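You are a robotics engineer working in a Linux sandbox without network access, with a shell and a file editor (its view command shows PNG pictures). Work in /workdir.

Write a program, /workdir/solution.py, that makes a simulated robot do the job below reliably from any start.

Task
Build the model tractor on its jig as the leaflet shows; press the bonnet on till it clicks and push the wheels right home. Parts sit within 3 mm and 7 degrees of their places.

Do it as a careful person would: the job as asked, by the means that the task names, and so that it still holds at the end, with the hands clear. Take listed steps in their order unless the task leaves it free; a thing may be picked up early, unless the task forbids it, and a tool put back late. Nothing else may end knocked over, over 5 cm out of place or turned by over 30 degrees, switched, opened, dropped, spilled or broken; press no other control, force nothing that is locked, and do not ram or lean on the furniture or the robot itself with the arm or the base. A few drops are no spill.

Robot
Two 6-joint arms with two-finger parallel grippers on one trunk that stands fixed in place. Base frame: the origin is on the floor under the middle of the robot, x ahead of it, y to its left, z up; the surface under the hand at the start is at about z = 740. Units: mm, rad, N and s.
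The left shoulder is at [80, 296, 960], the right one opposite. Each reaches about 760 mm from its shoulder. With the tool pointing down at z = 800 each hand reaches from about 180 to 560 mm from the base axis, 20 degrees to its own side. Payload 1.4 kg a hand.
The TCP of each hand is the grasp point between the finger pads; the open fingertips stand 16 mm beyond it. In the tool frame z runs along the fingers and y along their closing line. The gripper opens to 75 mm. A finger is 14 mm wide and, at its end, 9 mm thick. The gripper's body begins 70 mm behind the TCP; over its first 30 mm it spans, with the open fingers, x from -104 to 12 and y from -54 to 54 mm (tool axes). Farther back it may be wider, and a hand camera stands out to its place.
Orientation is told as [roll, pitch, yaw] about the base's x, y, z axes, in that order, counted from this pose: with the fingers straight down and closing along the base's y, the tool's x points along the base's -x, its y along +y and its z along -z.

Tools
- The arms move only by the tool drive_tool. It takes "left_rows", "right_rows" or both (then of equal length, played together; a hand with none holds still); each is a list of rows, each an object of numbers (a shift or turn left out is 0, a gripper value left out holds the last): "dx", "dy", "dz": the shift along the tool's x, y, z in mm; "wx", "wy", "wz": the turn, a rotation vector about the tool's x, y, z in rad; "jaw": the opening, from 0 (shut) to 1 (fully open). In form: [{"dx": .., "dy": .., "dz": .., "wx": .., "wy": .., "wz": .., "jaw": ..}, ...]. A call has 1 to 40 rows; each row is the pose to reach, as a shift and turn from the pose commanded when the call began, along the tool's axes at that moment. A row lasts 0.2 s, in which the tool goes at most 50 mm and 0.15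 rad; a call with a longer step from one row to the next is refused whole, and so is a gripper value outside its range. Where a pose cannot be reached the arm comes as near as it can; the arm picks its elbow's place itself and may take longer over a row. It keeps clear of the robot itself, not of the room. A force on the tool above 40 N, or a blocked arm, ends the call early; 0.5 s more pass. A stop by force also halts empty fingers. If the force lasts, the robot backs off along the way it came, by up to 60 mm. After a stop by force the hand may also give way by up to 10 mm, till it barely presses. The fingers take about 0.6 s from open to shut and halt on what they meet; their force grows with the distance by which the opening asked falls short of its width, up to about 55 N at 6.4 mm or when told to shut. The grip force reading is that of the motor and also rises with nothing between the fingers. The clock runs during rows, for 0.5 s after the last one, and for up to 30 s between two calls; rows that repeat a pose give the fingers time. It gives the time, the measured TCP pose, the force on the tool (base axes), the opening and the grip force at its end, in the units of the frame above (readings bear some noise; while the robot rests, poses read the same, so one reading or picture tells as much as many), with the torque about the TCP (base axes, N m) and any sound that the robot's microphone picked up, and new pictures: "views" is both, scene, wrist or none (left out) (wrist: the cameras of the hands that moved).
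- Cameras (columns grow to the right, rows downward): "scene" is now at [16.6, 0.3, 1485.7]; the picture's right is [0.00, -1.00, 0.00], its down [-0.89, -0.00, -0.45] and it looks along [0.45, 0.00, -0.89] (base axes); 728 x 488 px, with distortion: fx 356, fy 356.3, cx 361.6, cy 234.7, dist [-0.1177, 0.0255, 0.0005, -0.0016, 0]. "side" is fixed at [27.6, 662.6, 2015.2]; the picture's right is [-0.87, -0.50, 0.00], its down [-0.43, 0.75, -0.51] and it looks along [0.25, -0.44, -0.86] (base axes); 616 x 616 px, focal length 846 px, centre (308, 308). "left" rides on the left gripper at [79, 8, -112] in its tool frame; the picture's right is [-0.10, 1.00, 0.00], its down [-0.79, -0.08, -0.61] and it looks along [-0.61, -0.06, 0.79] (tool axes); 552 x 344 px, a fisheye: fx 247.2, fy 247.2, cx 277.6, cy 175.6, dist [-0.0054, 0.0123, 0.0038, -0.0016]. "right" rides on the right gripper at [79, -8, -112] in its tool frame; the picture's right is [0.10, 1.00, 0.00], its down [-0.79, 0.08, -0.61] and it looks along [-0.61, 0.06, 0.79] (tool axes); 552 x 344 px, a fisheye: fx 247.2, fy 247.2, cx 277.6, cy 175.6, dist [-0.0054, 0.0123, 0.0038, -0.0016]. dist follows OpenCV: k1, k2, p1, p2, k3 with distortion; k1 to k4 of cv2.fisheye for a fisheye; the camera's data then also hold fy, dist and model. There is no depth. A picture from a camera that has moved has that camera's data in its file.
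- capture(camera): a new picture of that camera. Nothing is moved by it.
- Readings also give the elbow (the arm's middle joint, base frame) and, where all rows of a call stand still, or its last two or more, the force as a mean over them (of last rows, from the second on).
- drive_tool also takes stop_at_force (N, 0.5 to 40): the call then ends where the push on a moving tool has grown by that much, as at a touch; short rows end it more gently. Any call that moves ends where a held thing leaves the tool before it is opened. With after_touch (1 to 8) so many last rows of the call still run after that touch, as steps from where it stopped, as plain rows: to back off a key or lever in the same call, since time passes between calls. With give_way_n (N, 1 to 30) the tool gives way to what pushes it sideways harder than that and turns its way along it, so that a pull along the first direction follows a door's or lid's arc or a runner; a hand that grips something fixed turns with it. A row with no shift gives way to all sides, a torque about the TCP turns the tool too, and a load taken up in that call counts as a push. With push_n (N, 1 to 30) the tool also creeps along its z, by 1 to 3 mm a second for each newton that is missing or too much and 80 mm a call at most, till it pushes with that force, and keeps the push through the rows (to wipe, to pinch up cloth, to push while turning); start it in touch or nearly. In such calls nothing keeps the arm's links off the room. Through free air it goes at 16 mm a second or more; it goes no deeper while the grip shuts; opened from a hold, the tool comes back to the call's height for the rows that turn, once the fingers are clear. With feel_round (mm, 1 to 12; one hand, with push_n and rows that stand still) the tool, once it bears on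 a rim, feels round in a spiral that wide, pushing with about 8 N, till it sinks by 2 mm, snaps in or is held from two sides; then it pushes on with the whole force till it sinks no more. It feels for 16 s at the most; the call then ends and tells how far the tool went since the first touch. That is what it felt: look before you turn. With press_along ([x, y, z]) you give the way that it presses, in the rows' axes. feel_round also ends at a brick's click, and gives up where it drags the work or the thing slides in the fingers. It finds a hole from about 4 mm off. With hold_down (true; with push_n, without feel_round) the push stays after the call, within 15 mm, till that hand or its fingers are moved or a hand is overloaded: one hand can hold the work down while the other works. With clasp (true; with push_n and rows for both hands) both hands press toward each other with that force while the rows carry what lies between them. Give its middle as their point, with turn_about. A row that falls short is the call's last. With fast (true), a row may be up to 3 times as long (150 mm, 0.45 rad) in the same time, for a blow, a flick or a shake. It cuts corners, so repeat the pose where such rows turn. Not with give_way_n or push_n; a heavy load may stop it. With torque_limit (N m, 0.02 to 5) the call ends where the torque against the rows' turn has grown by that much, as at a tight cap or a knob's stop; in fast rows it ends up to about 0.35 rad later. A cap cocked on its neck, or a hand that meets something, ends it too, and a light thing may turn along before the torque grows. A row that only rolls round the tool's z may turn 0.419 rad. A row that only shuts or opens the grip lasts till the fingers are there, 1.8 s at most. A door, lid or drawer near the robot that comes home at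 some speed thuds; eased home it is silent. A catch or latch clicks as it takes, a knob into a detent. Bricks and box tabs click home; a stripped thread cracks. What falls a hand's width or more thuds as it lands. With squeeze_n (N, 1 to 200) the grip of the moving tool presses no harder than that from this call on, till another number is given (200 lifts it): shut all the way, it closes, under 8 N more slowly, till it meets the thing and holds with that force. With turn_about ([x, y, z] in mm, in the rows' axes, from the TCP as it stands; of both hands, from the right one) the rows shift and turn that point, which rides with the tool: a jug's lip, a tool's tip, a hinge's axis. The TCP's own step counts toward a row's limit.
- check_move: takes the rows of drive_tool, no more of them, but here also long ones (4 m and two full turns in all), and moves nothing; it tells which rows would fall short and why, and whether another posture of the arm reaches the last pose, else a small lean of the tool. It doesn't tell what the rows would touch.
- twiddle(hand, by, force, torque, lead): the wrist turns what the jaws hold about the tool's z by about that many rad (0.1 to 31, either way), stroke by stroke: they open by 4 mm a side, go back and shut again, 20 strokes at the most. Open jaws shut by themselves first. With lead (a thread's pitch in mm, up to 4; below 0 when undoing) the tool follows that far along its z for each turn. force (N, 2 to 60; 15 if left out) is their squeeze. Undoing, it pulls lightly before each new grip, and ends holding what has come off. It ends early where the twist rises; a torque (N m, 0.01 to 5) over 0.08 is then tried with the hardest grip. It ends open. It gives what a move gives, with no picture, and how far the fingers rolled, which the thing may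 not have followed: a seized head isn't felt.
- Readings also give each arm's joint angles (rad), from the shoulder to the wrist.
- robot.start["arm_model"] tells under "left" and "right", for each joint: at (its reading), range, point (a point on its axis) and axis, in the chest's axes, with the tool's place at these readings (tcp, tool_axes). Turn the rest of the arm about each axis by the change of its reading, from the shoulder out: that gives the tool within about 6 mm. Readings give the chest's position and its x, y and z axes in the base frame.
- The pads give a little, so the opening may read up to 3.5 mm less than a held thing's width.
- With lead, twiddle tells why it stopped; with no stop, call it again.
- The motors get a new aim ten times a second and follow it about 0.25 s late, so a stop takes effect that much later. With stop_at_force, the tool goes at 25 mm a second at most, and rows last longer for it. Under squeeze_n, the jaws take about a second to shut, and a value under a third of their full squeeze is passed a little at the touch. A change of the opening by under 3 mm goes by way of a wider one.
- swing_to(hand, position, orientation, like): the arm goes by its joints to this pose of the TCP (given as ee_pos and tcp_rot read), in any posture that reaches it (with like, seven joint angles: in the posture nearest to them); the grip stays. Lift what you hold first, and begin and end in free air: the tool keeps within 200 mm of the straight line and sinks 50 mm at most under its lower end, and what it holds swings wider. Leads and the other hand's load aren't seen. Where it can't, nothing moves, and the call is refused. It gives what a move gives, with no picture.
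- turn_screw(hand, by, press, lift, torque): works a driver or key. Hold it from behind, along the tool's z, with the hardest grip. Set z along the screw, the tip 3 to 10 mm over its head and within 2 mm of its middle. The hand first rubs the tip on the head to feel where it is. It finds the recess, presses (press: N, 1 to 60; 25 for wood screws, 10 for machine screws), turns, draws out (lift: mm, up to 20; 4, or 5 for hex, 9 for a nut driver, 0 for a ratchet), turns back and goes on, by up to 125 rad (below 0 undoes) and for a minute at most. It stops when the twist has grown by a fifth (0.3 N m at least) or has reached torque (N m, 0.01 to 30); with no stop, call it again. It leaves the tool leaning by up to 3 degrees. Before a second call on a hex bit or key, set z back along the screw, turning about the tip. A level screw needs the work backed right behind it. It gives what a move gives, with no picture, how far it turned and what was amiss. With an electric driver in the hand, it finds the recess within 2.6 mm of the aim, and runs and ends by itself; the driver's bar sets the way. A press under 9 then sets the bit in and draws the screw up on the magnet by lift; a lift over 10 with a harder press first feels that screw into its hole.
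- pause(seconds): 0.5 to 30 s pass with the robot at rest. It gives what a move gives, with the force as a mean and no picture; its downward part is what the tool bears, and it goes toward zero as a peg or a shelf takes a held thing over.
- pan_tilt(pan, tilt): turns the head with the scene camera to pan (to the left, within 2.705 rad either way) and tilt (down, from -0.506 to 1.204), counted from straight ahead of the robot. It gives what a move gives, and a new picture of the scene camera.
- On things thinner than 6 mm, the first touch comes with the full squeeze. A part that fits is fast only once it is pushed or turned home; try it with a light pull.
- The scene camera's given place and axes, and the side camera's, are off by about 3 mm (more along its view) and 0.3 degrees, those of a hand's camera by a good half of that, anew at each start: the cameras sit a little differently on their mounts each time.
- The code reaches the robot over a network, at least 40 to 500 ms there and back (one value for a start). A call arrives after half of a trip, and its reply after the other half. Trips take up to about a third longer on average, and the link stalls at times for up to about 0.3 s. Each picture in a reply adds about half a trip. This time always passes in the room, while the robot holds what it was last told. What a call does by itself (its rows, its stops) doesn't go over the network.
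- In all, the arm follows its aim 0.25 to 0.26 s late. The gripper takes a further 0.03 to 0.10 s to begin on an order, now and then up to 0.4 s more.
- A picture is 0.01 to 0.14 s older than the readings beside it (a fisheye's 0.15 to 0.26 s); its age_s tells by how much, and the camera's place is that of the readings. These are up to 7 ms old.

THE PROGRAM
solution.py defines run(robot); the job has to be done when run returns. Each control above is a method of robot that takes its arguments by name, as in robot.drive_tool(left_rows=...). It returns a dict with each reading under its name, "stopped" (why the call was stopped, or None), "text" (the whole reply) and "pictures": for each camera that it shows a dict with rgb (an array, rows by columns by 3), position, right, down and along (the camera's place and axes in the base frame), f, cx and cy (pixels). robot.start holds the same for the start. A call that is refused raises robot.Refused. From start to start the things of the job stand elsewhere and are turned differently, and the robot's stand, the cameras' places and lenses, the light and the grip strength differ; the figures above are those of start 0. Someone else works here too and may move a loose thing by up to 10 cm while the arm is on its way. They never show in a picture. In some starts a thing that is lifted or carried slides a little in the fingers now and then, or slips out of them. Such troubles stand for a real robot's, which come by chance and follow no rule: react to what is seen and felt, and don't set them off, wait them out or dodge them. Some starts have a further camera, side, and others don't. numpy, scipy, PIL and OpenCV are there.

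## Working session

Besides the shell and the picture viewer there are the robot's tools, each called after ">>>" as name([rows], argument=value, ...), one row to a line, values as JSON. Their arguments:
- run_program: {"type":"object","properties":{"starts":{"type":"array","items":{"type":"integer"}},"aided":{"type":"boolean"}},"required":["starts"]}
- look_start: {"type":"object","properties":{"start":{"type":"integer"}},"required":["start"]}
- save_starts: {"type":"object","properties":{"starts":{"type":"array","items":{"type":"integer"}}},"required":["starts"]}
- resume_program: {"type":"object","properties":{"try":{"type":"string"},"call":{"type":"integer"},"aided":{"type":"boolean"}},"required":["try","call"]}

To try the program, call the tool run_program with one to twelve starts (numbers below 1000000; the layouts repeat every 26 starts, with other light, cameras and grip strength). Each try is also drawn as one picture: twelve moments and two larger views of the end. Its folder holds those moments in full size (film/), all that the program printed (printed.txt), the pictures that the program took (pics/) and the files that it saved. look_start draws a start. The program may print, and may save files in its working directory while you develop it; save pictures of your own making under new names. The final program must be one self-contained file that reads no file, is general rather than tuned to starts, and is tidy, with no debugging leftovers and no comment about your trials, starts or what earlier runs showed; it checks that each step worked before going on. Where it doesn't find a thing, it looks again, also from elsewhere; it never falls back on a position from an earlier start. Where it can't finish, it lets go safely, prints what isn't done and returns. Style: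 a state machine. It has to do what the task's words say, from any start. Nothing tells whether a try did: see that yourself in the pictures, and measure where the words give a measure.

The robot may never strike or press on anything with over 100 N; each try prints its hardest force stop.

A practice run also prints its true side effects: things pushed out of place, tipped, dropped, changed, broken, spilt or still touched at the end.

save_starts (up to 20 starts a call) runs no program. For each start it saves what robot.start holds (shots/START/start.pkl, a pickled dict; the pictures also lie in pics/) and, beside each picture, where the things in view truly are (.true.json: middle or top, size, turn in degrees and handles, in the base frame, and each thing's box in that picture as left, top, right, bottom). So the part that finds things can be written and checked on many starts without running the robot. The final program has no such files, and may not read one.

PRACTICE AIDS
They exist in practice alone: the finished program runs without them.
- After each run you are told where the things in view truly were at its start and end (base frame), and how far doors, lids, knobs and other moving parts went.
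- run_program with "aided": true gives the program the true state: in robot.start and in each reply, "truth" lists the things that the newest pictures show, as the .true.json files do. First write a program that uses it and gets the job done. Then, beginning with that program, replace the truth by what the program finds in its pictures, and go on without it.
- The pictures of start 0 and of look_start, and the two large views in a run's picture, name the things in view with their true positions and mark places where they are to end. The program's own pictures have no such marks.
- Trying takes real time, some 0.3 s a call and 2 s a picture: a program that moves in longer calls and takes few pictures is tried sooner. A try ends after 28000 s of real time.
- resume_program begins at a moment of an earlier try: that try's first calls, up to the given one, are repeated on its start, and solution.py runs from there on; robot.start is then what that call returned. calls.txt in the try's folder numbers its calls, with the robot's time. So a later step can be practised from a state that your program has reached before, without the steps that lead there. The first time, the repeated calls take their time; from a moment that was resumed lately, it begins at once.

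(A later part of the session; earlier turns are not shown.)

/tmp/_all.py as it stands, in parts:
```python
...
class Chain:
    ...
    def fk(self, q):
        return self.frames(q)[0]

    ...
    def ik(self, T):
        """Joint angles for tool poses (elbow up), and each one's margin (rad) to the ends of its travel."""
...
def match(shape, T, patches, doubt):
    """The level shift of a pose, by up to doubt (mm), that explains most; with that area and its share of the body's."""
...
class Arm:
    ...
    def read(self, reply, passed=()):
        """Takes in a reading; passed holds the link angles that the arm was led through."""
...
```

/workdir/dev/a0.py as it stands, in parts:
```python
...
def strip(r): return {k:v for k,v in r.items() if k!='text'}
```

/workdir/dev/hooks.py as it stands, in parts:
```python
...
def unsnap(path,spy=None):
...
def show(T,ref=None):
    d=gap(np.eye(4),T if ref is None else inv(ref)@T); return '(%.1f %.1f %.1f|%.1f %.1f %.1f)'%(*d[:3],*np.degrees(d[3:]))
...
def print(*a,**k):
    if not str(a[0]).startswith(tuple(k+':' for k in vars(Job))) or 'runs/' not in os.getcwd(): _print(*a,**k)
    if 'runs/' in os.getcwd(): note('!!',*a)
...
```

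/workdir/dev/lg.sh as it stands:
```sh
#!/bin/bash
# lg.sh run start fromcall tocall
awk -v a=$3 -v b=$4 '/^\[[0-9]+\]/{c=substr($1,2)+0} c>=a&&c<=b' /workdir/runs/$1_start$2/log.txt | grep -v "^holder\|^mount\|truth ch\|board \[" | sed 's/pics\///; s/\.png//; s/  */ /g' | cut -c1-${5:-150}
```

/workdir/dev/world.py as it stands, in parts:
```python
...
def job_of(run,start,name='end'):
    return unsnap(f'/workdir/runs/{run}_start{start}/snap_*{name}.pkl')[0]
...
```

```bash
cd /workdir; sed -n 205,244p runs/030_start18/log.txt | cut -c1-200; echo; sed -n 335,364p runs/030_start19/log.txt | cut -c1-200
cat > dev/s1.py <<'E'
exec(open('/workdir/dev/world.py').read())
for s in (18,19):
    j=job_of('030',s); c=j.cell
    for a in c.arms:
        qc,mc=a.chain.ik(a.command)
        print(s,a.side,'q',np.round(a.q,3).tolist(),'cmd',np.round(qc,3).tolist(),'m %.3f %.3f'%(a.chain.ik(a.chain.fk(a.q))[1],mc))
        print('   lags',np.round(a.lags*1e3).tolist())
    print(a.chain.lo.tolist(),a.chain.hi.tolist())
E
OMP_NUM_THREADS=1 timeout 200 python3 dev/s1.py
```

```text
[427] push_home mudguard, right
  pressed 5 [-1.0 0.3 0.2|0.2 -0.8 -0.3] 0.72 [6.3, 5.1, 9.4] base (0.7 -0.2 0.1|0.2 0.4 0.5) pics/475_left.png
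[431] release mudguard, right
  leaves 13.0 -0.35 [ 3.8  5.2  5.2  5.6  9.4 13.2 15.2 17.3]
  seating mudguard, right [-0.7 0.2 0.8|0.0 4.8 0.2] 0.83 145 pics/481_left.png
[437] tick_off mudguard, right
   truth chassis [520.0, 50.0, 816.0] -90.0 0
[437] choose mudguard, left
  board [ 0.1 -0. ] -0.01
  plan 4.1 take/left insert/left
  plan 4.0 take/left put_down/left insert/left
[442] take mudguard, left
  refit (-0.0 -0.2 0.3|-0.0 0.2 -0.2) 0.71 137 pics/489_left.png
  reach [ 0.   2.3 -5.2] [-0.1  0.1  0.5]
  reach [-0.4  0.5 -0.1] [0.1 0.2 0.1]
  width 62.5 of 63.8 (-0.9 -0.7 0.9|0.0 -0.0 -0.1)
  grip (0.3 -0.0 -0.3|0.0 1.1 0.2) [68.3 67.9  9.5 68.3] 129 pics/497_left.png
  plan 3.6 put_down/left insert/left
[453] put_down mudguard, left
   >> 455 heard: thud | stopped in row 24 (left hand): the held thing left the tool; the commanded pose is now the measured one
!! the mudguard has left the left hand
!! put_down: the left hand was stopped in row 24 (left hand): the held thing left the tool; the commanded pose is now the measured one
[455] recover mudguard, left
[455] choose mudguard, left
  board [-0.2  0. ] -0.04
[458] examine mudguard, left
  identify mudguard mudguard q0.68 e0.48 (206.7 182.7 -2.5|106.0 -43.3 100.0)
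[466] make_room mudguard, left
!! make_room: no grasp takes the mudguard to its place
[466] recover mudguard, left
[466] choose mudguard, left
  board [-0.1 -0. ] 0.01
[469] examine mudguard, left
  SHORT row 1: the arm is stretched; short by 15.0 mm and 0.035 rad; another posture of the arm reaches the last pose)
!! examine: the left arm cannot go that way
[473] recover mudguard, left
[473] choose mudguard, left
  SHORT row 1: the arm is stretched; short by 12.0 mm and 0.035 rad; another posture of the arm reaches the last pose)
!! choose: the left arm cannot go that way
[474] recover mudguard, left

  reach [-8.7  8.5 -6. ] [ 0.9  0.6 -0.1]
  reach [-6.   5.3 -4.7] [0.6 0.5 0.2]
!! take: the left hand does not get to its place
[628] recover mudguard, left
[631] choose mudguard, left
  board [-0.1  0.1] 0.02
[634] examine mudguard, left
  identify mudguard mudguard q0.92 e0.78 (130.9 29.4 2.1|-56.5 -76.4 -56.7)
  plan 6.6 take/left put_down/left insert/left
[642] take mudguard, left
  refit (-0.6 -0.1 -0.2|0.3 0.0 -0.2) 0.75 134 pics/694_left.png
  reach [-11.   11.6  -9. ] [1.2 0.5 0.3]
  reach [-6.6  8.  -6.3] [0.7 0.3 0.2]
  reach [-5.   4.2 -3. ] [0.5 0.  0.2]
!! take: the left hand does not get to its place
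[651] recover mudguard, left
[654] choose mudguard, left
  board [-0.1  0.1] 0.01
[657] examine mudguard, left
  identify mudguard mudguard q0.92 e0.79 (130.8 29.3 2.0|-56.7 -76.4 -56.6)
  plan 6.8 take/left put_down/left insert/left
[663] take mudguard, left
  refit (0.0 -0.0 -0.0|-0.0 0.0 -0.0) 0.07 131 pics/715_left.png
!! take: the mudguard is not where it was
[666] recover mudguard, left
[666] choose mudguard, left
  SHORT row 1: the arm can't take that pose from this posture; short by 13.0 mm and 0.017 rad; another posture of the 
!! choose: the left arm cannot go that way
[667] recover mudguard, left
[667] choose mudguard, left
18 left q [0.096, 1.272, 0.493, 0.782, 1.236, -1.67] cmd [0.101, 1.188, 0.73, 0.665, 1.217, -1.725] m 0.001 0.120
   lags [[0.0, -3.0, -5.0, 1.0, 0.0, 0.0], [10.0, 25.0, 17.0, 15.0, 15.0, 8.0], [-11.0, -28.0, -23.0, -12.0, -17.0, -9.0]]
18 right q [-0.288, -0.292, 1.577, 1.328, 1.564, -0.012] cmd [-0.294, -0.295, 1.575, 1.347, 1.553, -0.02] m 0.208 0.189
   lags [[0.0, -3.0, -5.0, 1.0, 0.0, 0.0], [11.0, 18.0, 15.0, 18.0, 15.0, 10.0], [-9.0, -24.0, -21.0, -19.0, -15.0, -15.0]]
[-2.58309, -1.53589, 0.03491, -1.53589, 0.03491, -2.05949] [3.01942, 2.05949, 3.05433, 1.53589, 3.10669, 2.05949]
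19 left q [0.505, 1.267, 0.408, 1.351, 1.188, -1.736] cmd [0.493, 1.198, 0.636, 1.266, 1.192, -1.742] m -0.041 0.073
   lags [[0.0, -3.0, -5.0, 1.0, 0.0, 0.0], [8.0, 21.0, 9.0, 18.0, 12.0, 11.0], [-12.0, -27.0, -19.0, -17.0, -15.0, -11.0]]
19 right q [-0.302, -0.317, 1.593, 1.336, 1.555, -0.003] cmd [-0.294, -0.296, 1.567, 1.354, 1.575, -0.006] m 0.200 0.182
   lags [[0.0, -3.0, -5.0, 1.0, 0.0, 0.0], [6.0, 30.0, 7.0, 25.0, 7.0, -0.0], [-8.0, -24.0, -25.0, -7.0, -15.0, -11.0]]
[-2.58309, -1.53589, 0.03491, -1.53589, 0.03491, -2.05949] [3.01942, 2.05949, 3.05433, 1.53589, 3.10669, 2.05949]
```

```bash
cd /workdir; ls runs/030_start18 | grep -v snap; sed -n 452,474p runs/030_start18/calls.txt | cut -c1-260; grep -n "reach \[" runs/030_start19/log.txt | tail -22
```

```text
calls.txt
film
film.png
log.txt
pics
printed.txt
solution.py
452 851.1 s drive_tool
453 851.5 s capture
454 852.6 s check_move
455 858.2 s drive_tool
456 858.6 s check_move
457 864.2 s drive_tool
458 864.6 s capture
459 865.7 s check_move
460 873.1 s drive_tool
461 873.4 s capture
462 874.1 s check_move
463 883.0 s drive_tool
464 883.3 s check_move
465 885.7 s drive_tool
466 886.0 s capture
467 888.0 s check_move
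468 894.0 s drive_tool
469 894.3 s capture
470 895.1 s check_move
471 902.5 s drive_tool
472 902.8 s capture
473 903.5 s check_move
474 903.9 s check_move
255:  reach [ -3.8   6.7 -12.9] [-0.2  1.8 -0.2]
256:  reach [-2.6  3.4 -8.7] [-0.   1.1 -0.1]
257:  reach [-1.1  2.1 -2. ] [-0.1  0.2 -0.2]
264:  reach [-7.1  3.  -7.3] [0.4 1.2 0.1]
265:  reach [-3.7  1.6 -2.7] [0.2 0.4 0. ]
266:  reach [-0.1  0.6  0.9] [ 0.  -0.1  0. ]
273:  reach [ 4.4  6.1 -4.8] [ 0.6  1.  -0.2]
274:  reach [ 1.3  3.2 -1.3] [0.5 0.3 0.1]
275:  reach [ 0.1 -0.9  0.3] [ 0.   0.2 -0.2]
293:  reach [-3.7 -0.9 -4.4] [-0.3  0.8  0.6]
294:  reach [ 1.3  0.7 -0.1] [-0.4 -0.1 -0. ]
301:  reach [-8.3  4.6 -1.5] [ 0.7 -0.2  0.2]
302:  reach [-3.   1.8 -0.6] [ 0.3 -0.1 -0.1]
303:  reach [ 0.3 -0.5 -0.3] [ 0.  -0.1  0.2]
310:  reach [ 0.3 -1.2  6. ] [ 0.6 -0.2  0.4]
311:  reach [-0.6 -0.7 -0.7] [0.  0.2 0.2]
334:  reach [-12.5  11.7  -9.5] [1.1 1.1 0.1]
335:  reach [-8.7  8.5 -6. ] [ 0.9  0.6 -0.1]
336:  reach [-6.   5.3 -4.7] [0.6 0.5 0.2]
346:  reach [-11.   11.6  -9. ] [1.2 0.5 0.3]
347:  reach [-6.6  8.  -6.3] [0.7 0.3 0.2]
348:  reach [-5.   4.2 -3. ] [0.5 0.  0.2]
```

```bash
cd /workdir; cat > dev/s1.py <<'E'
exec(open('/workdir/dev/world.py').read())
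for s in (18,19):
  for f in sorted(glob.glob(f'/workdir/runs/030_start{s}/snap_*.pkl')):
    n=int(f.split('snap_')[1][:4])
    if not (440<n<475 if s==18 else 600<n<668): continue
    c=unsnap(f)[0].cell; a=c.arms[0]
    qc,mc=a.chain.ik(a.command)
    print(s,f.split('snap_')[1][:14],'q',np.round(a.q,2).tolist(),'cmd-q',np.round((qc-a.q)*1e3).tolist(),'m %.3f %.3f'%(a.chain.ik(a.chain.fk(a.q))[1],mc), show(a.chain.fk(a.q),a.command))
E
OMP_NUM_THREADS=1 timeout 300 python3 dev/s1.py; cat src/25_cal*
```

```text
18 0442_plan.pkl q [-0.28, -0.29, 1.57, 1.33, 1.57, -0.0] cmd-q [-9.0, -7.0, 7.0, 15.0, 8.0, 8.0] m 0.204 0.189 (-5.4 -3.3 1.0|0.7 -0.9 0.9)
18 0442_take.pkl q [-0.28, -0.29, 1.57, 1.33, 1.57, -0.0] cmd-q [-9.0, -7.0, 7.0, 15.0, 8.0, 8.0] m 0.204 0.189 (-5.4 -3.3 1.0|0.7 -0.9 0.9)
18 0453_plan.pkl q [0.12, 1.22, 0.78, 0.54, 1.8, 0.34] cmd-q [-1.0, -38.0, -18.0, 14.0, 3.0, 2.0] m 0.143 0.134 (23.2 3.1 16.8|-0.6 2.2 0.7)
18 0453_put_down. q [0.12, 1.22, 0.78, 0.54, 1.8, 0.34] cmd-q [-1.0, -38.0, -18.0, 14.0, 3.0, 2.0] m 0.143 0.134 (23.2 3.1 16.8|-0.6 2.2 0.7)
18 0455_choose.pk q [-0.05, 0.92, 1.19, 0.73, 0.79, -1.02] cmd-q [0.0, 0.0, 0.0, 0.0, 0.0, 0.0] m 0.351 0.351 (0.0 0.0 0.1|-0.0 0.0 0.0)
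18 0455_recover.p q [-0.05, 0.92, 1.19, 0.73, 0.79, -1.02] cmd-q [0.0, 0.0, 0.0, 0.0, 0.0, 0.0] m 0.351 0.351 (0.0 0.0 0.1|-0.0 0.0 0.0)
18 0458_examine.p q [-0.23, -0.3, 1.59, 1.31, 1.59, 0.09] cmd-q [-67.0, 4.0, -8.0, 35.0, -9.0, -91.0] m 0.227 0.193 (-5.9 -19.0 1.7|1.5 -1.7 -1.9)
18 0466_choose.pk q [0.1, 1.26, 0.67, 0.65, 1.75, 1.3] cmd-q [-15.0, -61.0, 174.0, -111.0, 6.0, -44.0] m 0.090 0.177 (3.7 -20.1 -7.5|0.5 0.7 -1.8)
18 0466_make_room q [0.1, 1.26, 0.67, 0.65, 1.75, 1.3] cmd-q [-15.0, -61.0, 174.0, -111.0, 6.0, -44.0] m 0.090 0.177 (3.7 -20.1 -7.5|0.5 0.7 -1.8)
18 0466_plan.pkl q [0.1, 1.26, 0.67, 0.65, 1.75, 1.3] cmd-q [-15.0, -61.0, 174.0, -111.0, 6.0, -44.0] m 0.090 0.177 (3.7 -20.1 -7.5|0.5 0.7 -1.8)
18 0466_recover.p q [0.1, 1.26, 0.67, 0.65, 1.75, 1.3] cmd-q [-15.0, -61.0, 174.0, -111.0, 6.0, -44.0] m 0.090 0.177 (3.7 -20.1 -7.5|0.5 0.7 -1.8)
18 0469_examine.p q [-0.23, -0.3, 1.58, 1.31, 1.59, 0.1] cmd-q [-68.0, 4.0, -1.0, 31.0, -35.0, -111.0] m 0.223 0.193 (-7.0 -15.6 0.4|0.0 -1.9 -3.0)
18 0473_choose.pk q [0.1, 1.27, 0.49, 0.78, 1.24, -1.67] cmd-q [5.0, -85.0, 236.0, -117.0, -20.0, -56.0] m 0.001 0.120 (6.6 21.6 -11.5|-1.7 1.5 -2.8)
18 0473_recover.p q [0.1, 1.27, 0.49, 0.78, 1.24, -1.67] cmd-q [5.0, -85.0, 236.0, -117.0, -20.0, -56.0] m 0.001 0.120 (6.6 21.6 -11.5|-1.7 1.5 -2.8)
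18 0474_choose.pk q [0.1, 1.27, 0.49, 0.78, 1.24, -1.67] cmd-q [5.0, -85.0, 236.0, -117.0, -20.0, -56.0] m 0.001 0.120 (6.6 21.6 -11.5|-1.7 1.5 -2.8)
18 0474_recover.p q [0.1, 1.27, 0.49, 0.78, 1.24, -1.67] cmd-q [5.0, -85.0, 236.0, -117.0, -20.0, -56.0] m 0.001 0.120 (6.6 21.6 -11.5|-1.7 1.5 -2.8)
19 0604_choose.pk q [0.39, 1.03, 0.99, 0.57, 0.92, 0.07] cmd-q [-7.0, -22.0, 91.0, -48.0, -1.0, -4.0] m 0.252 0.298 (-15.3 -7.8 -2.4|0.2 -0.7 0.7)
19 0604_tick_off. q [0.39, 1.03, 0.99, 0.57, 0.92, 0.07] cmd-q [-7.0, -22.0, 91.0, -48.0, -1.0, -4.0] m 0.252 0.298 (-15.3 -7.8 -2.4|0.2 -0.7 0.7)
19 0609_examine.p q [-0.27, -0.27, 1.56, 1.31, 1.56, 0.01] cmd-q [-23.0, -28.0, 8.0, 39.0, 22.0, -25.0] m 0.228 0.189 (-11.9 -10.4 7.3|1.9 -1.1 -0.3)
19 0617_plan.pkl q [-0.28, -0.27, 1.56, 1.31, 1.56, 0.01] cmd-q [-20.0, -26.0, 5.0, 37.0, 22.0, -24.0] m 0.226 0.189 (-10.5 -9.7 7.6|1.8 -0.9 -0.4)
19 0617_take.pkl q [-0.28, -0.27, 1.56, 1.31, 1.56, 0.01] cmd-q [-20.0, -26.0, 5.0, 37.0, 22.0, -24.0] m 0.226 0.189 (-10.5 -9.7 7.6|1.8 -0.9 -0.4)
19 0628_recover.p q [0.49, 1.13, 0.95, 0.54, 1.53, 0.16] cmd-q [0.0, -28.0, 109.0, -68.0, 20.0, 3.0] m 0.230 0.285 (-16.9 -6.2 -6.2|1.3 -0.5 0.2)
19 0631_choose.pk q [0.48, 1.0, 1.06, 0.54, 1.53, 0.16] cmd-q [-13.0, -80.0, 119.0, -41.0, 16.0, -15.0] m 0.283 0.342 (-6.0 -11.5 14.3|1.3 0.4 -0.2)
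19 0634_examine.p q [-0.27, -0.26, 1.55, 1.31, 1.56, 0.01] cmd-q [-22.0, -35.0, 15.0, 41.0, 21.0, -21.0] m 0.230 0.189 (-14.1 -10.1 8.1|1.9 -1.2 -0.1)
19 0642_plan.pkl q [0.4, 0.86, 1.4, 0.24, 1.6, 1.53] cmd-q [-0.0, -15.0, 98.0, -23.0, 17.0, 3.0] m 0.454 0.503 (1.7 -33.3 -7.0|3.5 0.9 0.1)
19 0642_take.pkl q [0.4, 0.86, 1.4, 0.24, 1.6, 1.53] cmd-q [-0.0, -15.0, 98.0, -23.0, 17.0, 3.0] m 0.454 0.503 (1.7 -33.3 -7.0|3.5 0.9 0.1)
19 0651_recover.p q [0.45, 1.07, 1.13, 0.45, 1.09, -0.7] cmd-q [-0.0, -21.0, 93.0, -68.0, 25.0, 2.0] m 0.321 0.367 (-16.2 4.8 -4.1|1.0 -1.1 0.2)
19 0654_choose.pk q [0.42, 0.96, 1.2, 0.49, 1.06, -0.73] cmd-q [-17.0, -70.0, 97.0, -10.0, 2.0, -20.0] m 0.356 0.404 (-9.8 5.5 16.5|0.1 -0.7 0.1)
19 0657_examine.p q [-0.26, -0.26, 1.55, 1.31, 1.56, 0.02] cmd-q [-33.0, -33.0, 15.0, 37.0, 15.0, -14.0] m 0.226 0.189 (-13.0 -11.7 7.1|1.8 -1.1 0.8)
19 0663_plan.pkl q [0.58, 1.02, 0.93, 0.67, 1.22, -1.64] cmd-q [5.0, -24.0, 102.0, -26.0, -1.0, -14.0] m 0.222 0.273 (1.7 24.4 -10.1|-2.8 0.4 -0.0)
19 0663_take.pkl q [0.58, 1.02, 0.93, 0.67, 1.22, -1.64] cmd-q [5.0, -24.0, 102.0, -26.0, -1.0, -14.0] m 0.222 0.273 (1.7 24.4 -10.1|-2.8 0.4 -0.0)
19 0666_choose.pk q [0.51, 1.27, 0.41, 1.35, 1.19, -1.74] cmd-q [-12.0, -69.0, 227.0, -85.0, 5.0, -5.0] m -0.041 0.073 (-11.9 24.5 -19.3|-3.7 0.3 1.9)
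19 0666_recover.p q [0.51, 1.27, 0.41, 1.35, 1.19, -1.74] cmd-q [-12.0, -69.0, 227.0, -85.0, 5.0, -5.0] m -0.041 0.073 (-11.9 24.5 -19.3|-3.7 0.3 1.9)
19 0667_choose.pk q [0.51, 1.27, 0.41, 1.35, 1.19, -1.74] cmd-q [-12.0, -69.0, 227.0, -85.0, 5.0, -5.0] m -0.041 0.073 (-11.9 24.5 -19.3|-3.7 0.3 1.9)
19 0667_recover.p q [0.51, 1.27, 0.41, 1.35, 1.19, -1.74] cmd-q [-12.0, -69.0, 227.0, -85.0, 5.0, -5.0] m -0.041 0.073 (-11.9 24.5 -19.3|-3.7 0.3 1.9)
class Calibration:
    """Where a hand's camera truly is (board frame) at given joint readings; learns from located pictures."""

    JOINT_SD = np.array([0.04, 0.01, 0.005, 0.0015, 0.01, 0.01, 0.01])
    RIGID_SD = np.repeat([6.0, 0.012, 2.0, 0.004, 1.5], [3, 3, 3, 3, 2])
    BACKLASH = np.array([3.0, 1.0, 1.0, 1.5, 2.0, 3.0]) * 1e-3
    NOISE = np.diag(np.repeat([0.4, 0.0016], 3) ** 2)

    def __init__(self, chain, mount, board):
        self.chain, self.mount, self.from_base = chain, mount, inv(board)
        self.terms = np.zeros(6 * len(self.JOINT_SD) + len(self.RIGID_SD))
        self.doubt = np.eye(len(self.terms))
        self.samples, self.rest = [], np.zeros(6)

    @property
    def backlash(self):
        learnt = self.terms[:-len(self.RIGID_SD)].reshape(6, -1)[:, 3] * self.JOINT_SD[3]
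        return np.maximum(self.BACKLASH - learnt, 3e-4)

    def model(self, q, slack):
        """Camera poses, their slopes for the joints and for the rigid terms, and the joint terms' factors."""
        T, axes, points = self.chain.frames(q)
        load = np.cross(axes, apply(T, (-40, 0, -110))[..., None, :] - points)[..., 2]
        for joint, end, weight in ((1, 2, 1.5), (1, 3, 1.0), (2, 3, 1.0)):
            load[..., joint] += weight * np.cross(axes[..., joint, :], points[..., end, :] - points[..., joint, :])[..., 2]
        factors = np.stack([np.ones_like(q), load / 100, np.tanh(load / 5), slack + 0 * q, q - self.chain.at,
                            np.sin(q), np.cos(q)], -1) * self.JOINT_SD
        offsets = (factors * self.terms[:-len(self.RIGID_SD)].reshape(6, -1)).sum(-1) - self.BACKLASH * slack
        T, axes, points = self.chain.frames(q + offsets)
        R = self.from_base[:3, :3]
        cam, axes, points = self.from_base @ T @ self.mount, axes @ R.T, apply(self.from_base, points)
        eye = cam[..., None, :3, 3]
        J = flip(np.concatenate([np.cross(axes, eye - points), axes], -1))
        rigid = np.zeros(J.shape[:-1] + self.RIGID_SD.shape)
        rigid[..., :6] = np.eye(6)
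        rigid[..., :3, 3:6] = flip(np.cross(np.eye(3), eye - points[..., :1, :]))
        rigid[..., :3, 6:9] = rigid[..., 3:, 9:12] = cam[..., :3, :3]
        rigid[..., :3, 12:] = flip(unit(np.diff(points[..., 1:4, :], axis=-2)))
        rigid *= self.RIGID_SD
        return nudged(cam, rigid @ self.terms[-len(self.RIGID_SD):]), J, rigid, factors

    def slopes(self, q, slack):
        """Camera poses, and their slopes for all the learnt terms."""
        cam, J, rigid, factors = self.model(q, slack)
        return cam, np.concatenate([(J[..., None] * factors[..., None, :, :]).reshape(J.shape[:-1] + (-1,)), rigid], -1)

    def camera(self, q, slack):
        """The model, put right near the posture of the last picture."""
        cam, J = self.model(q, slack)[:2]
        if self.samples:
            cam = nudged(cam, self.rest * np.exp(-8 * ((q - self.samples[-1][0]) ** 2).sum(-1, keepdims=True)))
        return cam, J

    def spread(self, q, slack):
        slopes = self.slopes(q, slack)[1]
        return slopes @ self.doubt @ slopes.T + self.NOISE

    def learn(self, q, slack, cam, information):
        weight = np.linalg.inv(self.NOISE + np.linalg.inv(information + 1e-6 * np.eye(6)))
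        self.refit(self.samples[-119:] + [(q, slack, cam, weight)])

    def refit(self, samples):
        self.samples = samples
        qs, slacks, cams, weights = map(np.array, zip(*samples))
        for _ in range(3 if len(qs) < 6 else 1):
            guess, slopes = self.slopes(qs, slacks)
            miss = gap(guess, cams)
            odd = np.einsum('ni,nij,nj->n', miss, weights, miss) * (len(qs) > 12)
            pull = (weights @ slopes / np.sqrt(np.maximum(odd / 25, 1))[:, None, None]).reshape(-1, len(self.terms))
            self.doubt = np.linalg.inv(pull.T @ slopes.reshape(pull.shape) + np.eye(len(self.terms)))
            self.terms = self.terms + self.doubt @ (pull.T @ miss.ravel() - self.terms)
        self.rest = gap(self.model(qs[-1], slacks[-1])[0], cams[-1])
```

```bash
cd /workdir; cat src/45_mod*; grep -h "width .* of" runs/0{25,26,27,28,29,30}_start*/log.txt | awk '{print $4}' | sort | uniq -c; grep -n "left the" runs/0{25,26,27,28,29,30}_start*/log.txt | grep ">>" | cut -c1-140
```

```text
# ----------------------------------------------------------------------------------------------
# Models (mm). The chassis lies in the board frame; each part has its axes as on the tractor.
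# ----------------------------------------------------------------------------------------------
TABLE_Z, TABLE_FRONT, SIDE_WALL = -10.0, -174.0, -660.0
MIRROR_Y = np.diag([1.0, -1.0, 1.0, 1.0])

CHASSIS = Shape(
    box(pm(14.9), (10.2, 93.7), (38.4, 45.4), 'grey') + box(pm(14.8), (-75.6, 10.2), (38.4, 63.3), 'grey')
    + box(pm(14.85), (-0.6, 8.7), (63.3, 85.6), 'grey') + box(pm(33.7), pm(4.7, 70.05), (27.6, 37.4), 'grey')
    + pocket(0, 80.9, 12.9, 7.0, 1.5, (45.4, 51.5), 'grey') + pocket(0, 39.8, 12.1, 25.2, 1.5, (45.4, 50.6), 'grey')
    + pocket(0, -56, 7.8, 7.8, 1.6, (63.3, 72.6), 'grey') + box(pm(6.8), (-93.9, -75.6), (39.5, 42.7), 'black')
    + rod(2, (0, -16), 4.7, (63.3, 93.7), 'black', 12) + rod(2, (0, -16), 2.8, (93.7, 105.2), 'black', 12)
    + both_sides(box((14.8, 35.7), pm(11.6, -55), (41.7, 58.4), 'grey')
                 + pocket(28, -55, 2.45, 9.5, 2.2, (58.4, 68.6), 'grey')
                 + box((14.8, 31.8), (-42.6, -4.1), (41.5, 43.5), 'black')
                 + rod(0, (-55, 49.7), 3.5, (35.7, 60), 'steel', 12)
                 + rod(0, (70, 31.7), 2.4, (33.7, 50.1), 'steel', 12)), 2.5)
JIG = Shape(box(pm(11.9), (94.7, 100.8), (0, 43.8), 'wood') + box(pm(14), (44.1, 58), (0, 38), 'wood')
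            + box(pm(14), (-70, -50), (0, 38), 'wood')
            + both_sides(box((15.5, 20.9), (44.1, 58), (0, 43.7), 'wood')
                         + box((15.5, 20.9), (-1.8, 7.9), (0, 43.6), 'wood')
                         + box((8.1, 17.8), (-82.9, -76.6), (0, 47.8), 'wood')), 3)
HOLDERS = {'exhaust': [(55, 160, 0)], 'front wheel': [(135, -135, 24.2), (135, -230, 24.2)],
           'rear wheel': [(-80, -190, 41), (20, -250, 41)]}
FIXTURES = [(JIG, pose()), (Shape(rod(2, (0, 0), 7.7, (0, 7.6), 'wood', 12)), pose(HOLDERS['exhaust'][0]))]
FIXTURES += [(Shape(pocket(0, 0, *half, 4, (0, height), 'wood')), pose((x, y, 0)))
             for half, height, places in (((2.7, 9.8), 8, [(145, 110, 0), (145, 5, 0)]),
                                          ((7.5, 16), 5.5, HOLDERS['front wheel']),
                                          ((12, 27.5), 6, HOLDERS['rear wheel'])) for x, y, _ in places]


def bonnet_solids():
    roof = [(s * x, z) for x, z in ((18.1, 15.7), (15.4, 19.3), (9, 21.6), (3, 22.3)) for s in (-1, 1)]
    top = [(x, y, z) for x, z in roof for y in (-45.9, 42.3)] + [(x, 46.1, 9.9 + 0.37 * z) for x, z in roof]
    top += [(x, y, 14.7) for x in pm(18.1) for y in (-45.9, 46.1)]
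    return ([(np.array(top), 'red')] + both_sides(box((16.4, 18.1), (-45.9, 46.1), (0, 14.7), 'red'))
            + box(pm(16.4), (44.1, 46.1), (4.2, 14.7), 'red') + rod(2, (0, -28.8), 3.2, (21.5, 23.7), 'steel', 12)
            + rod(2, (0, 17.1), 6.4, (21.5, 31.6), 'black', 16) + rod(2, (0, 17.1), 3.3, (30, 31.62), 'hole', 12))


def steering_solids():
    a, b = np.arange(21) * np.pi / 10, (np.arange(6) + 0.5) * np.pi / 3
    r, z = 15.3 + 1.6 * np.cos(b), 9.7 + 1.6 * np.sin(b)
    spoke = box(pm(1.3), (-14.2, -6), (9, 10.4), 'steel')
    return (rod(2, (0, 0), 6.3, (0, 11.75), 'black', 16) + rod(2, (0, 0), 3.3, (-0.02, 11.77), 'hole', 12)
            + loft([np.stack([r * np.cos(t), r * np.sin(t), z], 1) for t in a], 'black')
            + [solid for k in (0, 120, 240) for solid in moved(spoke, spin(EZ, k))])


def mudguard_solids():
    def arc(radius):
        a = np.linspace(-0.7, 0.7, 9)
        return np.stack([radius * np.sin(a), radius * np.cos(a) - 9], 1)

    roof = [[(x, *p) for x in (-1.8, 16.6) for p in pair] for pair in zip(arc(47.3), arc(49.55))]
    return (box(pm(1.85), pm(8.85), (0, 10.4), 'red') + loft(roof, 'red')
            + prism(0, [(-11.9, 10.4), (11.9, 10.4), *arc(48.5)], pm(1.75), 'red'))


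def wheel_solids(radius, half, rim, boss, boss_half, bore):
    return (rod(0, (0, 0), radius, pm(half), 'black', 28) + rod(0, (0, 0), rim, pm(half + 0.2), 'cream', 24)
            + rod(0, (0, 0), boss, pm(boss_half), 'cream', 12) + rod(0, (0, 0), bore, pm(boss_half + 0.02), 'hole', 12))


SHAPES = {
    'chassis': CHASSIS,
    'radiator': Shape(box(pm(11.9), pm(5.85), (0, 39.4), 'black') + box(pm(10.4), pm(5.87), (7, 38), 'grille')),
    'engine': Shape(box(pm(10.9), pm(23.8), (0, 21.2), 'green') + box(pm(6.7), pm(21), (21.2, 30.2), 'steel')
                    + [solid for y in (-15, -5, 5, 15) for solid in rod(0, (y, 15), 2, pm(10.92), 'black', 8)]),
    'bonnet': Shape(bonnet_solids(), 2),
    'exhaust': Shape(rod(2, (0, 0), 2.75, (0, 9.7), 'black', 12) + rod(2, (0, 0), 5.8, (9.7, 33.4), 'steel', 16)
                     + rod(2, (0, 0), 2.35, (33.4, 51.7), 'black', 12), 1.2),
    'seat': Shape(box(pm(6.85), pm(6.85), (0, 15.3), 'black') + box(pm(13.55), (-12.3, 11.7), (15.3, 18.3), 'yellow')
                  + prism(0, [(-13.7, 18.3), (-9.4, 18.3), (-14.5, 36.5), (-9.4, 36.7)], pm(13.3), 'yellow')),
    'steering wheel': Shape(steering_solids()),
    'mudguard': Shape(mudguard_solids()),
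    'front wheel': Shape(wheel_solids(23.5, 5.75, 15.3, 7.3, 6.45, 3.1)),
    'rear wheel': Shape(wheel_solids(41.35, 10.05, 26.7, 7.5, 10.9, 4.1), 2.5),
}

FINGER_SOLIDS = loft([[(x, y, z) for x in (back, 5.9) for y in (inner, outer)] for z, back, inner, outer in (
    (14.5, -5.4, -0.1, 2.4), (2.4, -17, 0, 4.25), (-17.6, -34.2, 1.1, 8.9), (-34.6, -50, 2.2, 16.7),
    (-55.6, -76, 4.1, 24.5), (-64, -76, 4.1, 24.5))], 'robot')
PALM_SOLIDS = (box((-104, 8), pm(47), (-100, -63), 'robot') + rod(2, (-44, 0), 30, (-200, -100), 'robot', 8)
               + box((-102, -70), pm(30), (-114, -100), 'robot'))
FINGER = Shape(FINGER_SOLIDS + box((-102, -76), (4, 25), (-64, -54), 'robot'), 2.5)
PALM = Shape(PALM_SOLIDS)
FINGER_HULL = Shape([(np.vstack([FINGER.corners, box(pm(7), (0, 9), (-20, 16), '')[0][0]]), 'robot')])
PALM_HULL = Shape(PALM_SOLIDS + box((-10, 62), pm(14), (-122, -104), 'robot')
                  + box((62, 102), pm(24), (-136, -94), 'robot'))
LIMB = Shape([(46 * unit(box(pm(1), pm(1), pm(1), '')[0][0].tolist() + [*np.eye(3), *-np.eye(3)]), 'robot')])


def finger_poses(tool, opening):
    finger = pose(np.multiply.outer(opening, EY / 2))
    return [tool @ finger, tool @ MIRROR_Y @ finger]
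     16 11.6
      1 11.7
     16 11.9
      9 18.4
     18 20.5
     15 21.8
     16 23.8
      6 25.4
      7 27.1
     16 3.0
      8 3.6
     14 33.8
     15 36.2
     13 46.2
      9 47.0
      1 47.6
     37 63.8
runs/030_start10/log.txt:195:   >> 386 stopped in row 6 (right hand): the held thing left the tool; the commanded pose is now the measured o
runs/030_start18/log.txt:224:   >> 455 heard: thud | stopped in row 24 (left hand): the held thing left the tool; the commanded pose is now 
runs/030_start19/log.txt:215:   >> 420 heard: thud, thud | stopped in row 14 (right hand): the held thing left the tool; the commanded pose 
runs/030_start19/log.txt:280:   >> 522 heard: thud | stopped in row 26 (right hand): the held thing left the tool; the commanded pose is nowgrep: runs/025_start*/log.txt: No such file or directory
grep: runs/029_start*/log.txt: No such file or directory
grep: runs/025_start*/log.txt: No such file or directory
grep: runs/029_start*/log.txt: No such file or directory
```

```bash
cd /workdir; dev/lg.sh 030 19 395 520 130 | grep -v "reach\|refit\|plan "
```

```text
[402] enter mudguard, right
 hover [3.0 0.2 16.2|0.3 -0.5 0.3] 0.80 bias [2.6 0.1 1.5] [ 0.2 -0.8 0. ] base 0.69 (-0.1 -0.1 -0.0|0.0 -0.1 -0.2) 2
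!! enter: the chassis is not where it was
[410] recover mudguard, right
 grip (0.0 -0.0 0.4|-0.1 -0.8 -0.1) [74.1 73.8 72.7 73.9] 120 456_right
[418] insert mudguard, right
 >> 420 heard: thud, thud | stopped in row 14 (right hand): the held thing left the tool; the commanded pose is now the measured o
!! the mudguard has left the right hand
!! insert: the right hand was stopped in row 14 (right hand): the held thing left the tool; the commanded pose is now the measured
[420] recover mudguard, right
[420] choose mudguard, right
[423] take mudguard, right
!! take: the left hand does not get to its place
[432] recover mudguard, right
[435] choose mudguard, right
changed mudguard
[438] examine mudguard, right
 identify mudguard mudguard q0.94 e0.79 (30.4 -117.4 2.1|-98.4 -43.9 -98.7)
[444] take mudguard, right
!! take: the right hand does not get to its place
[453] recover mudguard, right
[456] choose mudguard, right
[459] examine mudguard, right
 identify mudguard mudguard q0.94 e0.81 (30.4 -117.4 2.1|-98.5 -44.5 -98.8)
[465] take mudguard, right
 width 1.0 of 3.0 (-2.0 0.4 -2.0|-0.2 0.3 -0.2)
 grip (0.4 -0.7 0.4|0.1 0.2 0.2) [71.3 70.9 68.7 71.3] 131 522_right
[478] hand_over mudguard, right
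 grip (-0.6 0.2 -0.2|-0.0 -0.1 -0.1) [79.2 79. 30.7 79.8] 131 528_right
 width 2.6 of 3.6 (0.0 0.0 1.4|-0.1 0.0 0.1)
 grip (0.3 -0.1 2.7|1.1 0.2 -0.1) [55.9 56.4 55.6 55.9] 75 542_left
[497] hand_over mudguard, right
 grip (0.6 -3.3 1.1|-0.7 0.1 0.4) [70.3 72.4 72.2 69.3] 75 550_left
 width 17.9 of 18.4 (-0.5 0.0 0.8|0.0 -0.1 -0.1)
 grip (0.3 -1.6 -2.3|-0.8 0.2 -0.3) [77.6 76.1 62.3 77.6] 72 564_right
[518] insert mudguard, right
 >> 522 heard: thud | stopped in row 26 (right hand): the held thing left the tool; the commanded pose is now the measured one
!! the mudguard has left the right hand
!! insert: the right hand was stopped in row 26 (right hand): the held thing left the tool; the commanded pose is now the measured
```

```bash
cd /workdir; for d in runs/02[678]_start* runs/030_start*; do [ -f $d/log.txt ] && python3 - $d <<'E'
import sys,re
d=sys.argv[1]; st='';w='';o=[]
for l in open(d+'/log.txt'):
    if l.startswith('['): st=l.strip()
    m=re.match(r'\s+width (\S+) of (\S+)',l)
    if m: w=m.group(2)
    m=re.match(r'\s+grip \((\S+) (\S+) (\S+)\|(\S+) (\S+) (\S+)\)',l)
    if m:
        v=list(map(float,m.groups()))
        if sum(x*x for x in v[:3])**.5>2.3: o.append(f"{st.split()[1]}/{st.split()[2][:4]}/w{w}:{sum(x*x for x in v[:3])**.5:.1f}")
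    if 'left the tool' in l and '>>' in l: o.append(f'DROP {st} w{w}')
print(d[5:],' '.join(o))
E
done
```

```text
026_start0 
026_start1 take/radi/w23.8:2.7 insert/radi/w23.8:3.5 take/seat/w27.1:2.7 take/stee/w33.8:2.3 hand_over/mudg/w18.4:4.1 take/mudg/w3.0:5.6
026_start18 take/radi/w23.8:3.6 take/engi/w21.8:2.8 enter/bonn/w36.2:4.8 insert/mudg/w63.8:3.2
026_start3 insert/radi/w23.8:3.5 take/exha/w11.6:2.5 insert/exha/w11.6:3.8 put_down/exha/w11.6:3.5
027_start0 
027_start1 
027_start2 
028_start0 take/bonn/w36.2:3.6 insert/stee/w33.8:2.4 take/mudg/w3.0:2.5 hand_over/mudg/w63.8:2.9 take/fron/w11.9:3.1
028_start1 take/radi/w23.8:3.8 insert/radi/w23.8:4.0 insert/bonn/w36.2:3.3 take/seat/w25.4:3.7 take/mudg/w3.0:2.7 take/mudg/w3.0:3.1 take/mudg/w3.0:4.7 insert/mudg/w3.0:2.8 take/mudg/w63.8:2.9 hand_over/fron/w11.9:2.4 insert/fron/w11.9:3.1 take/rear/w20.5:5.9
028_start19 take/radi/w23.8:3.0 insert/radi/w23.8:3.1 insert/bonn/w36.2:3.5 take/exha/w11.6:2.4 insert/exha/w11.6:3.4 insert/exha/w11.6:2.8 put_down/exha/w11.6:3.2 enter/exha/w11.6:3.8 insert/stee/w33.8:3.3 hand_over/mudg/w3.6:3.2 hand_over/mudg/w63.8:3.0 hand_over/fron/w11.9:3.5 insert/fron/w46.2:3.2
028_start23 insert/radi/w23.8:3.2 insert/exha/w11.6:2.8 take/seat/w25.4:2.9 insert/stee/w33.8:2.3
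028_start3 take/radi/w23.8:3.2 insert/radi/w23.8:4.0 take/bonn/w36.2:6.8 take/exha/w11.6:2.3 take/seat/w27.1:2.6 insert/stee/w33.8:4.5 put_down/mudg/w63.8:2.9 take/mudg/w3.0:2.5 insert/mudg/w63.8:3.6
028_start6 insert/radi/w23.8:4.0 insert/bonn/w36.2:3.4 insert/mudg/w18.4:3.5 take/mudg/w3.0:6.0 insert/fron/w11.9:3.8 hand_over/fron/w46.2:3.0 take/rear/w20.5:2.7 hand_over/rear/w20.5:2.9
030_start1 take/radi/w23.8:3.6 insert/radi/w23.8:2.5 take/mudg/w3.0:4.0 hand_over/fron/w11.9:3.8 insert/fron/w11.9:4.7 insert/rear/w20.5:3.8
030_start10 hand_over/mudg/w63.8:2.6 DROP [384] enter mudguard, right w63.8 hand_over/fron/w11.9:3.5 insert/fron/w11.9:2.5 take/rear/w20.5:10.6 insert/rear/w20.5:4.6
030_start18 take/seat/w25.4:2.7 take/mudg/w3.0:2.4 DROP [453] put_down mudguard, left w63.8
030_start19 take/radi/w23.8:2.6 insert/radi/w23.8:3.1 hand_over/mudg/w3.6:2.4 DROP [418] insert mudguard, right w63.8 hand_over/mudg/w3.6:2.7 hand_over/mudg/w3.6:3.5 hand_over/mudg/w18.4:2.8 DROP [518] insert mudguard, right w18.4 hand_over/mudg/w63.8:3.4
030_start3 insert/radi/w23.8:3.4 insert/stee/w33.8:3.2 insert/mudg/w18.4:2.4 insert/mudg/w63.8:2.8
030_start6 insert/radi/w23.8:4.1 hand_over/mudg/w18.4:2.6 insert/mudg/w18.4:2.8 take/mudg/w63.8:4.3 hand_over/mudg/w63.8:6.2 insert/mudg/w18.4:11.9 hand_over/fron/w11.9:4.2 insert/fron/w11.9:2.5
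```

```bash
cd /workdir; dev/lg.sh 030 19 355 402 130; dev/lg.sh 030 10 330 390 130; cat dev/e3.py
```

```text
[371] hand_over mudguard, right
 grip (-0.1 0.8 -0.8|-0.7 -0.0 -0.0) [74.2 75. 73.6 75.8] 62 419_left
 refit (-0.9 -1.4 0.3|-0.1 -0.3 0.3) 0.72 112 425_right
 reach [-1. -0.8 2.3] [ 0.6 -0.2 0.2]
 reach [-1.4 0.5 -0.1] [-0.1 -0.1 0. ]
 width 62.6 of 63.8 (1.4 -0.6 0.1|0.1 0.2 0.2)
 grip (-1.6 -0.2 -1.4|-0.1 -0.4 0.3) [73.7 73.7 70.4 73.7] 119 434_right
 plan 0.0 insert/right
[392] insert mudguard, right
 grip (-0.4 -0.1 0.7|-0.0 -0.1 0.2) [79.1 79.1 79.2 79.3] 163 445_left
[402] enter mudguard, right
 hover [3.0 0.2 16.2|0.3 -0.5 0.3] 0.80 bias [2.6 0.1 1.5] [ 0.2 -0.8 0. ] base 0.69 (-0.1 -0.1 -0.0|0.0 -0.1 -0.2) 2
!! enter: the chassis is not where it was
[339] hand_over mudguard, right
 grip (-1.3 0.2 -0.2|-0.0 0.1 -0.1) [80.2 79.4 72.6 80.1] 130 381_right
 refit (2.3 -2.6 -0.1|-0.6 0.5 0.6) 0.70 73 384_left
 reach [ 0.4 -1.3 3.6] [-0.2 -0.2 -0.3]
 reach [ 0.1 -0.1 0. ] [0. 0. 0.1]
 width 3.0 of 3.6 (-0.9 0.6 0.3|-0.3 -0.1 0.1)
 grip (0.1 -0.6 1.1|0.3 0.2 0.1) [59.6 61.3 47.4 59.6] 75 394_left
 plan 3.2 hand_over/left insert/right
[356] hand_over mudguard, right
 grip (-0.0 0.9 -0.3|-0.2 -0.4 -0.1) [73.1 72. 70.9 73.7] 78 399_left
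 refit (1.8 0.5 -1.7|0.0 0.4 0.0) 0.79 114 403_right
 reach [0.3 0.1 5.1] [ 0.4 -1.3 -0.4]
 reach [-0.9 0.3 2.8] [ 0.1 -0.2 0.2]
 reach [ 0.2 0.1 -0.2] [ 0.1 -0.2 0.1]
 width 62.6 of 63.8 (-0.8 1.3 0.2|0.1 -0.3 0.1)
 grip (2.5 -0.2 -0.8|0.0 -1.2 -0.1) [78.1 77.4 25.4 78.1] 120 414_right
 plan 0.0 insert/right
[375] insert mudguard, right
 grip (-0.2 0.4 -0.3|-0.3 0.4 0.1) [47. 47.2 44.3 47.3] 161 424_left
[384] enter mudguard, right
 >> 386 stopped in row 6 (right hand): the held thing left the tool; the commanded pose is now the measured one
!! the mudguard has left the right hand
!! enter: the right hand was stopped in row 6 (right hand): the held thing left the tool; the commanded pose is now the measured o
[386] recover mudguard, right
[389] choose mudguard, right
 plan 7.9 take/right hand_over/right hand_over/left insert/right
 plan 8.3 take/right put_down/right hand_over/left insert/right
exec(open('/workdir/dev/world.py').read())
ims=[]
for f in sys.argv[2:]:
    job=unsnap(f'/workdir/runs/{sys.argv[1]}/snap_{f}*.pkl')[0]; c=job.cell; p=job.part; base=c.thing(job.todo[0].on)
    for v in c.views[-2:]:
        ims.append(closeup(v,job.fitting.nose(p.pose),60,[p.body,base.body],c.bodies(),px=420)); ims.append(closeup(v,job.fitting.nose(p.pose),60,[],c.bodies(),px=420))
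out(ims,4)
```

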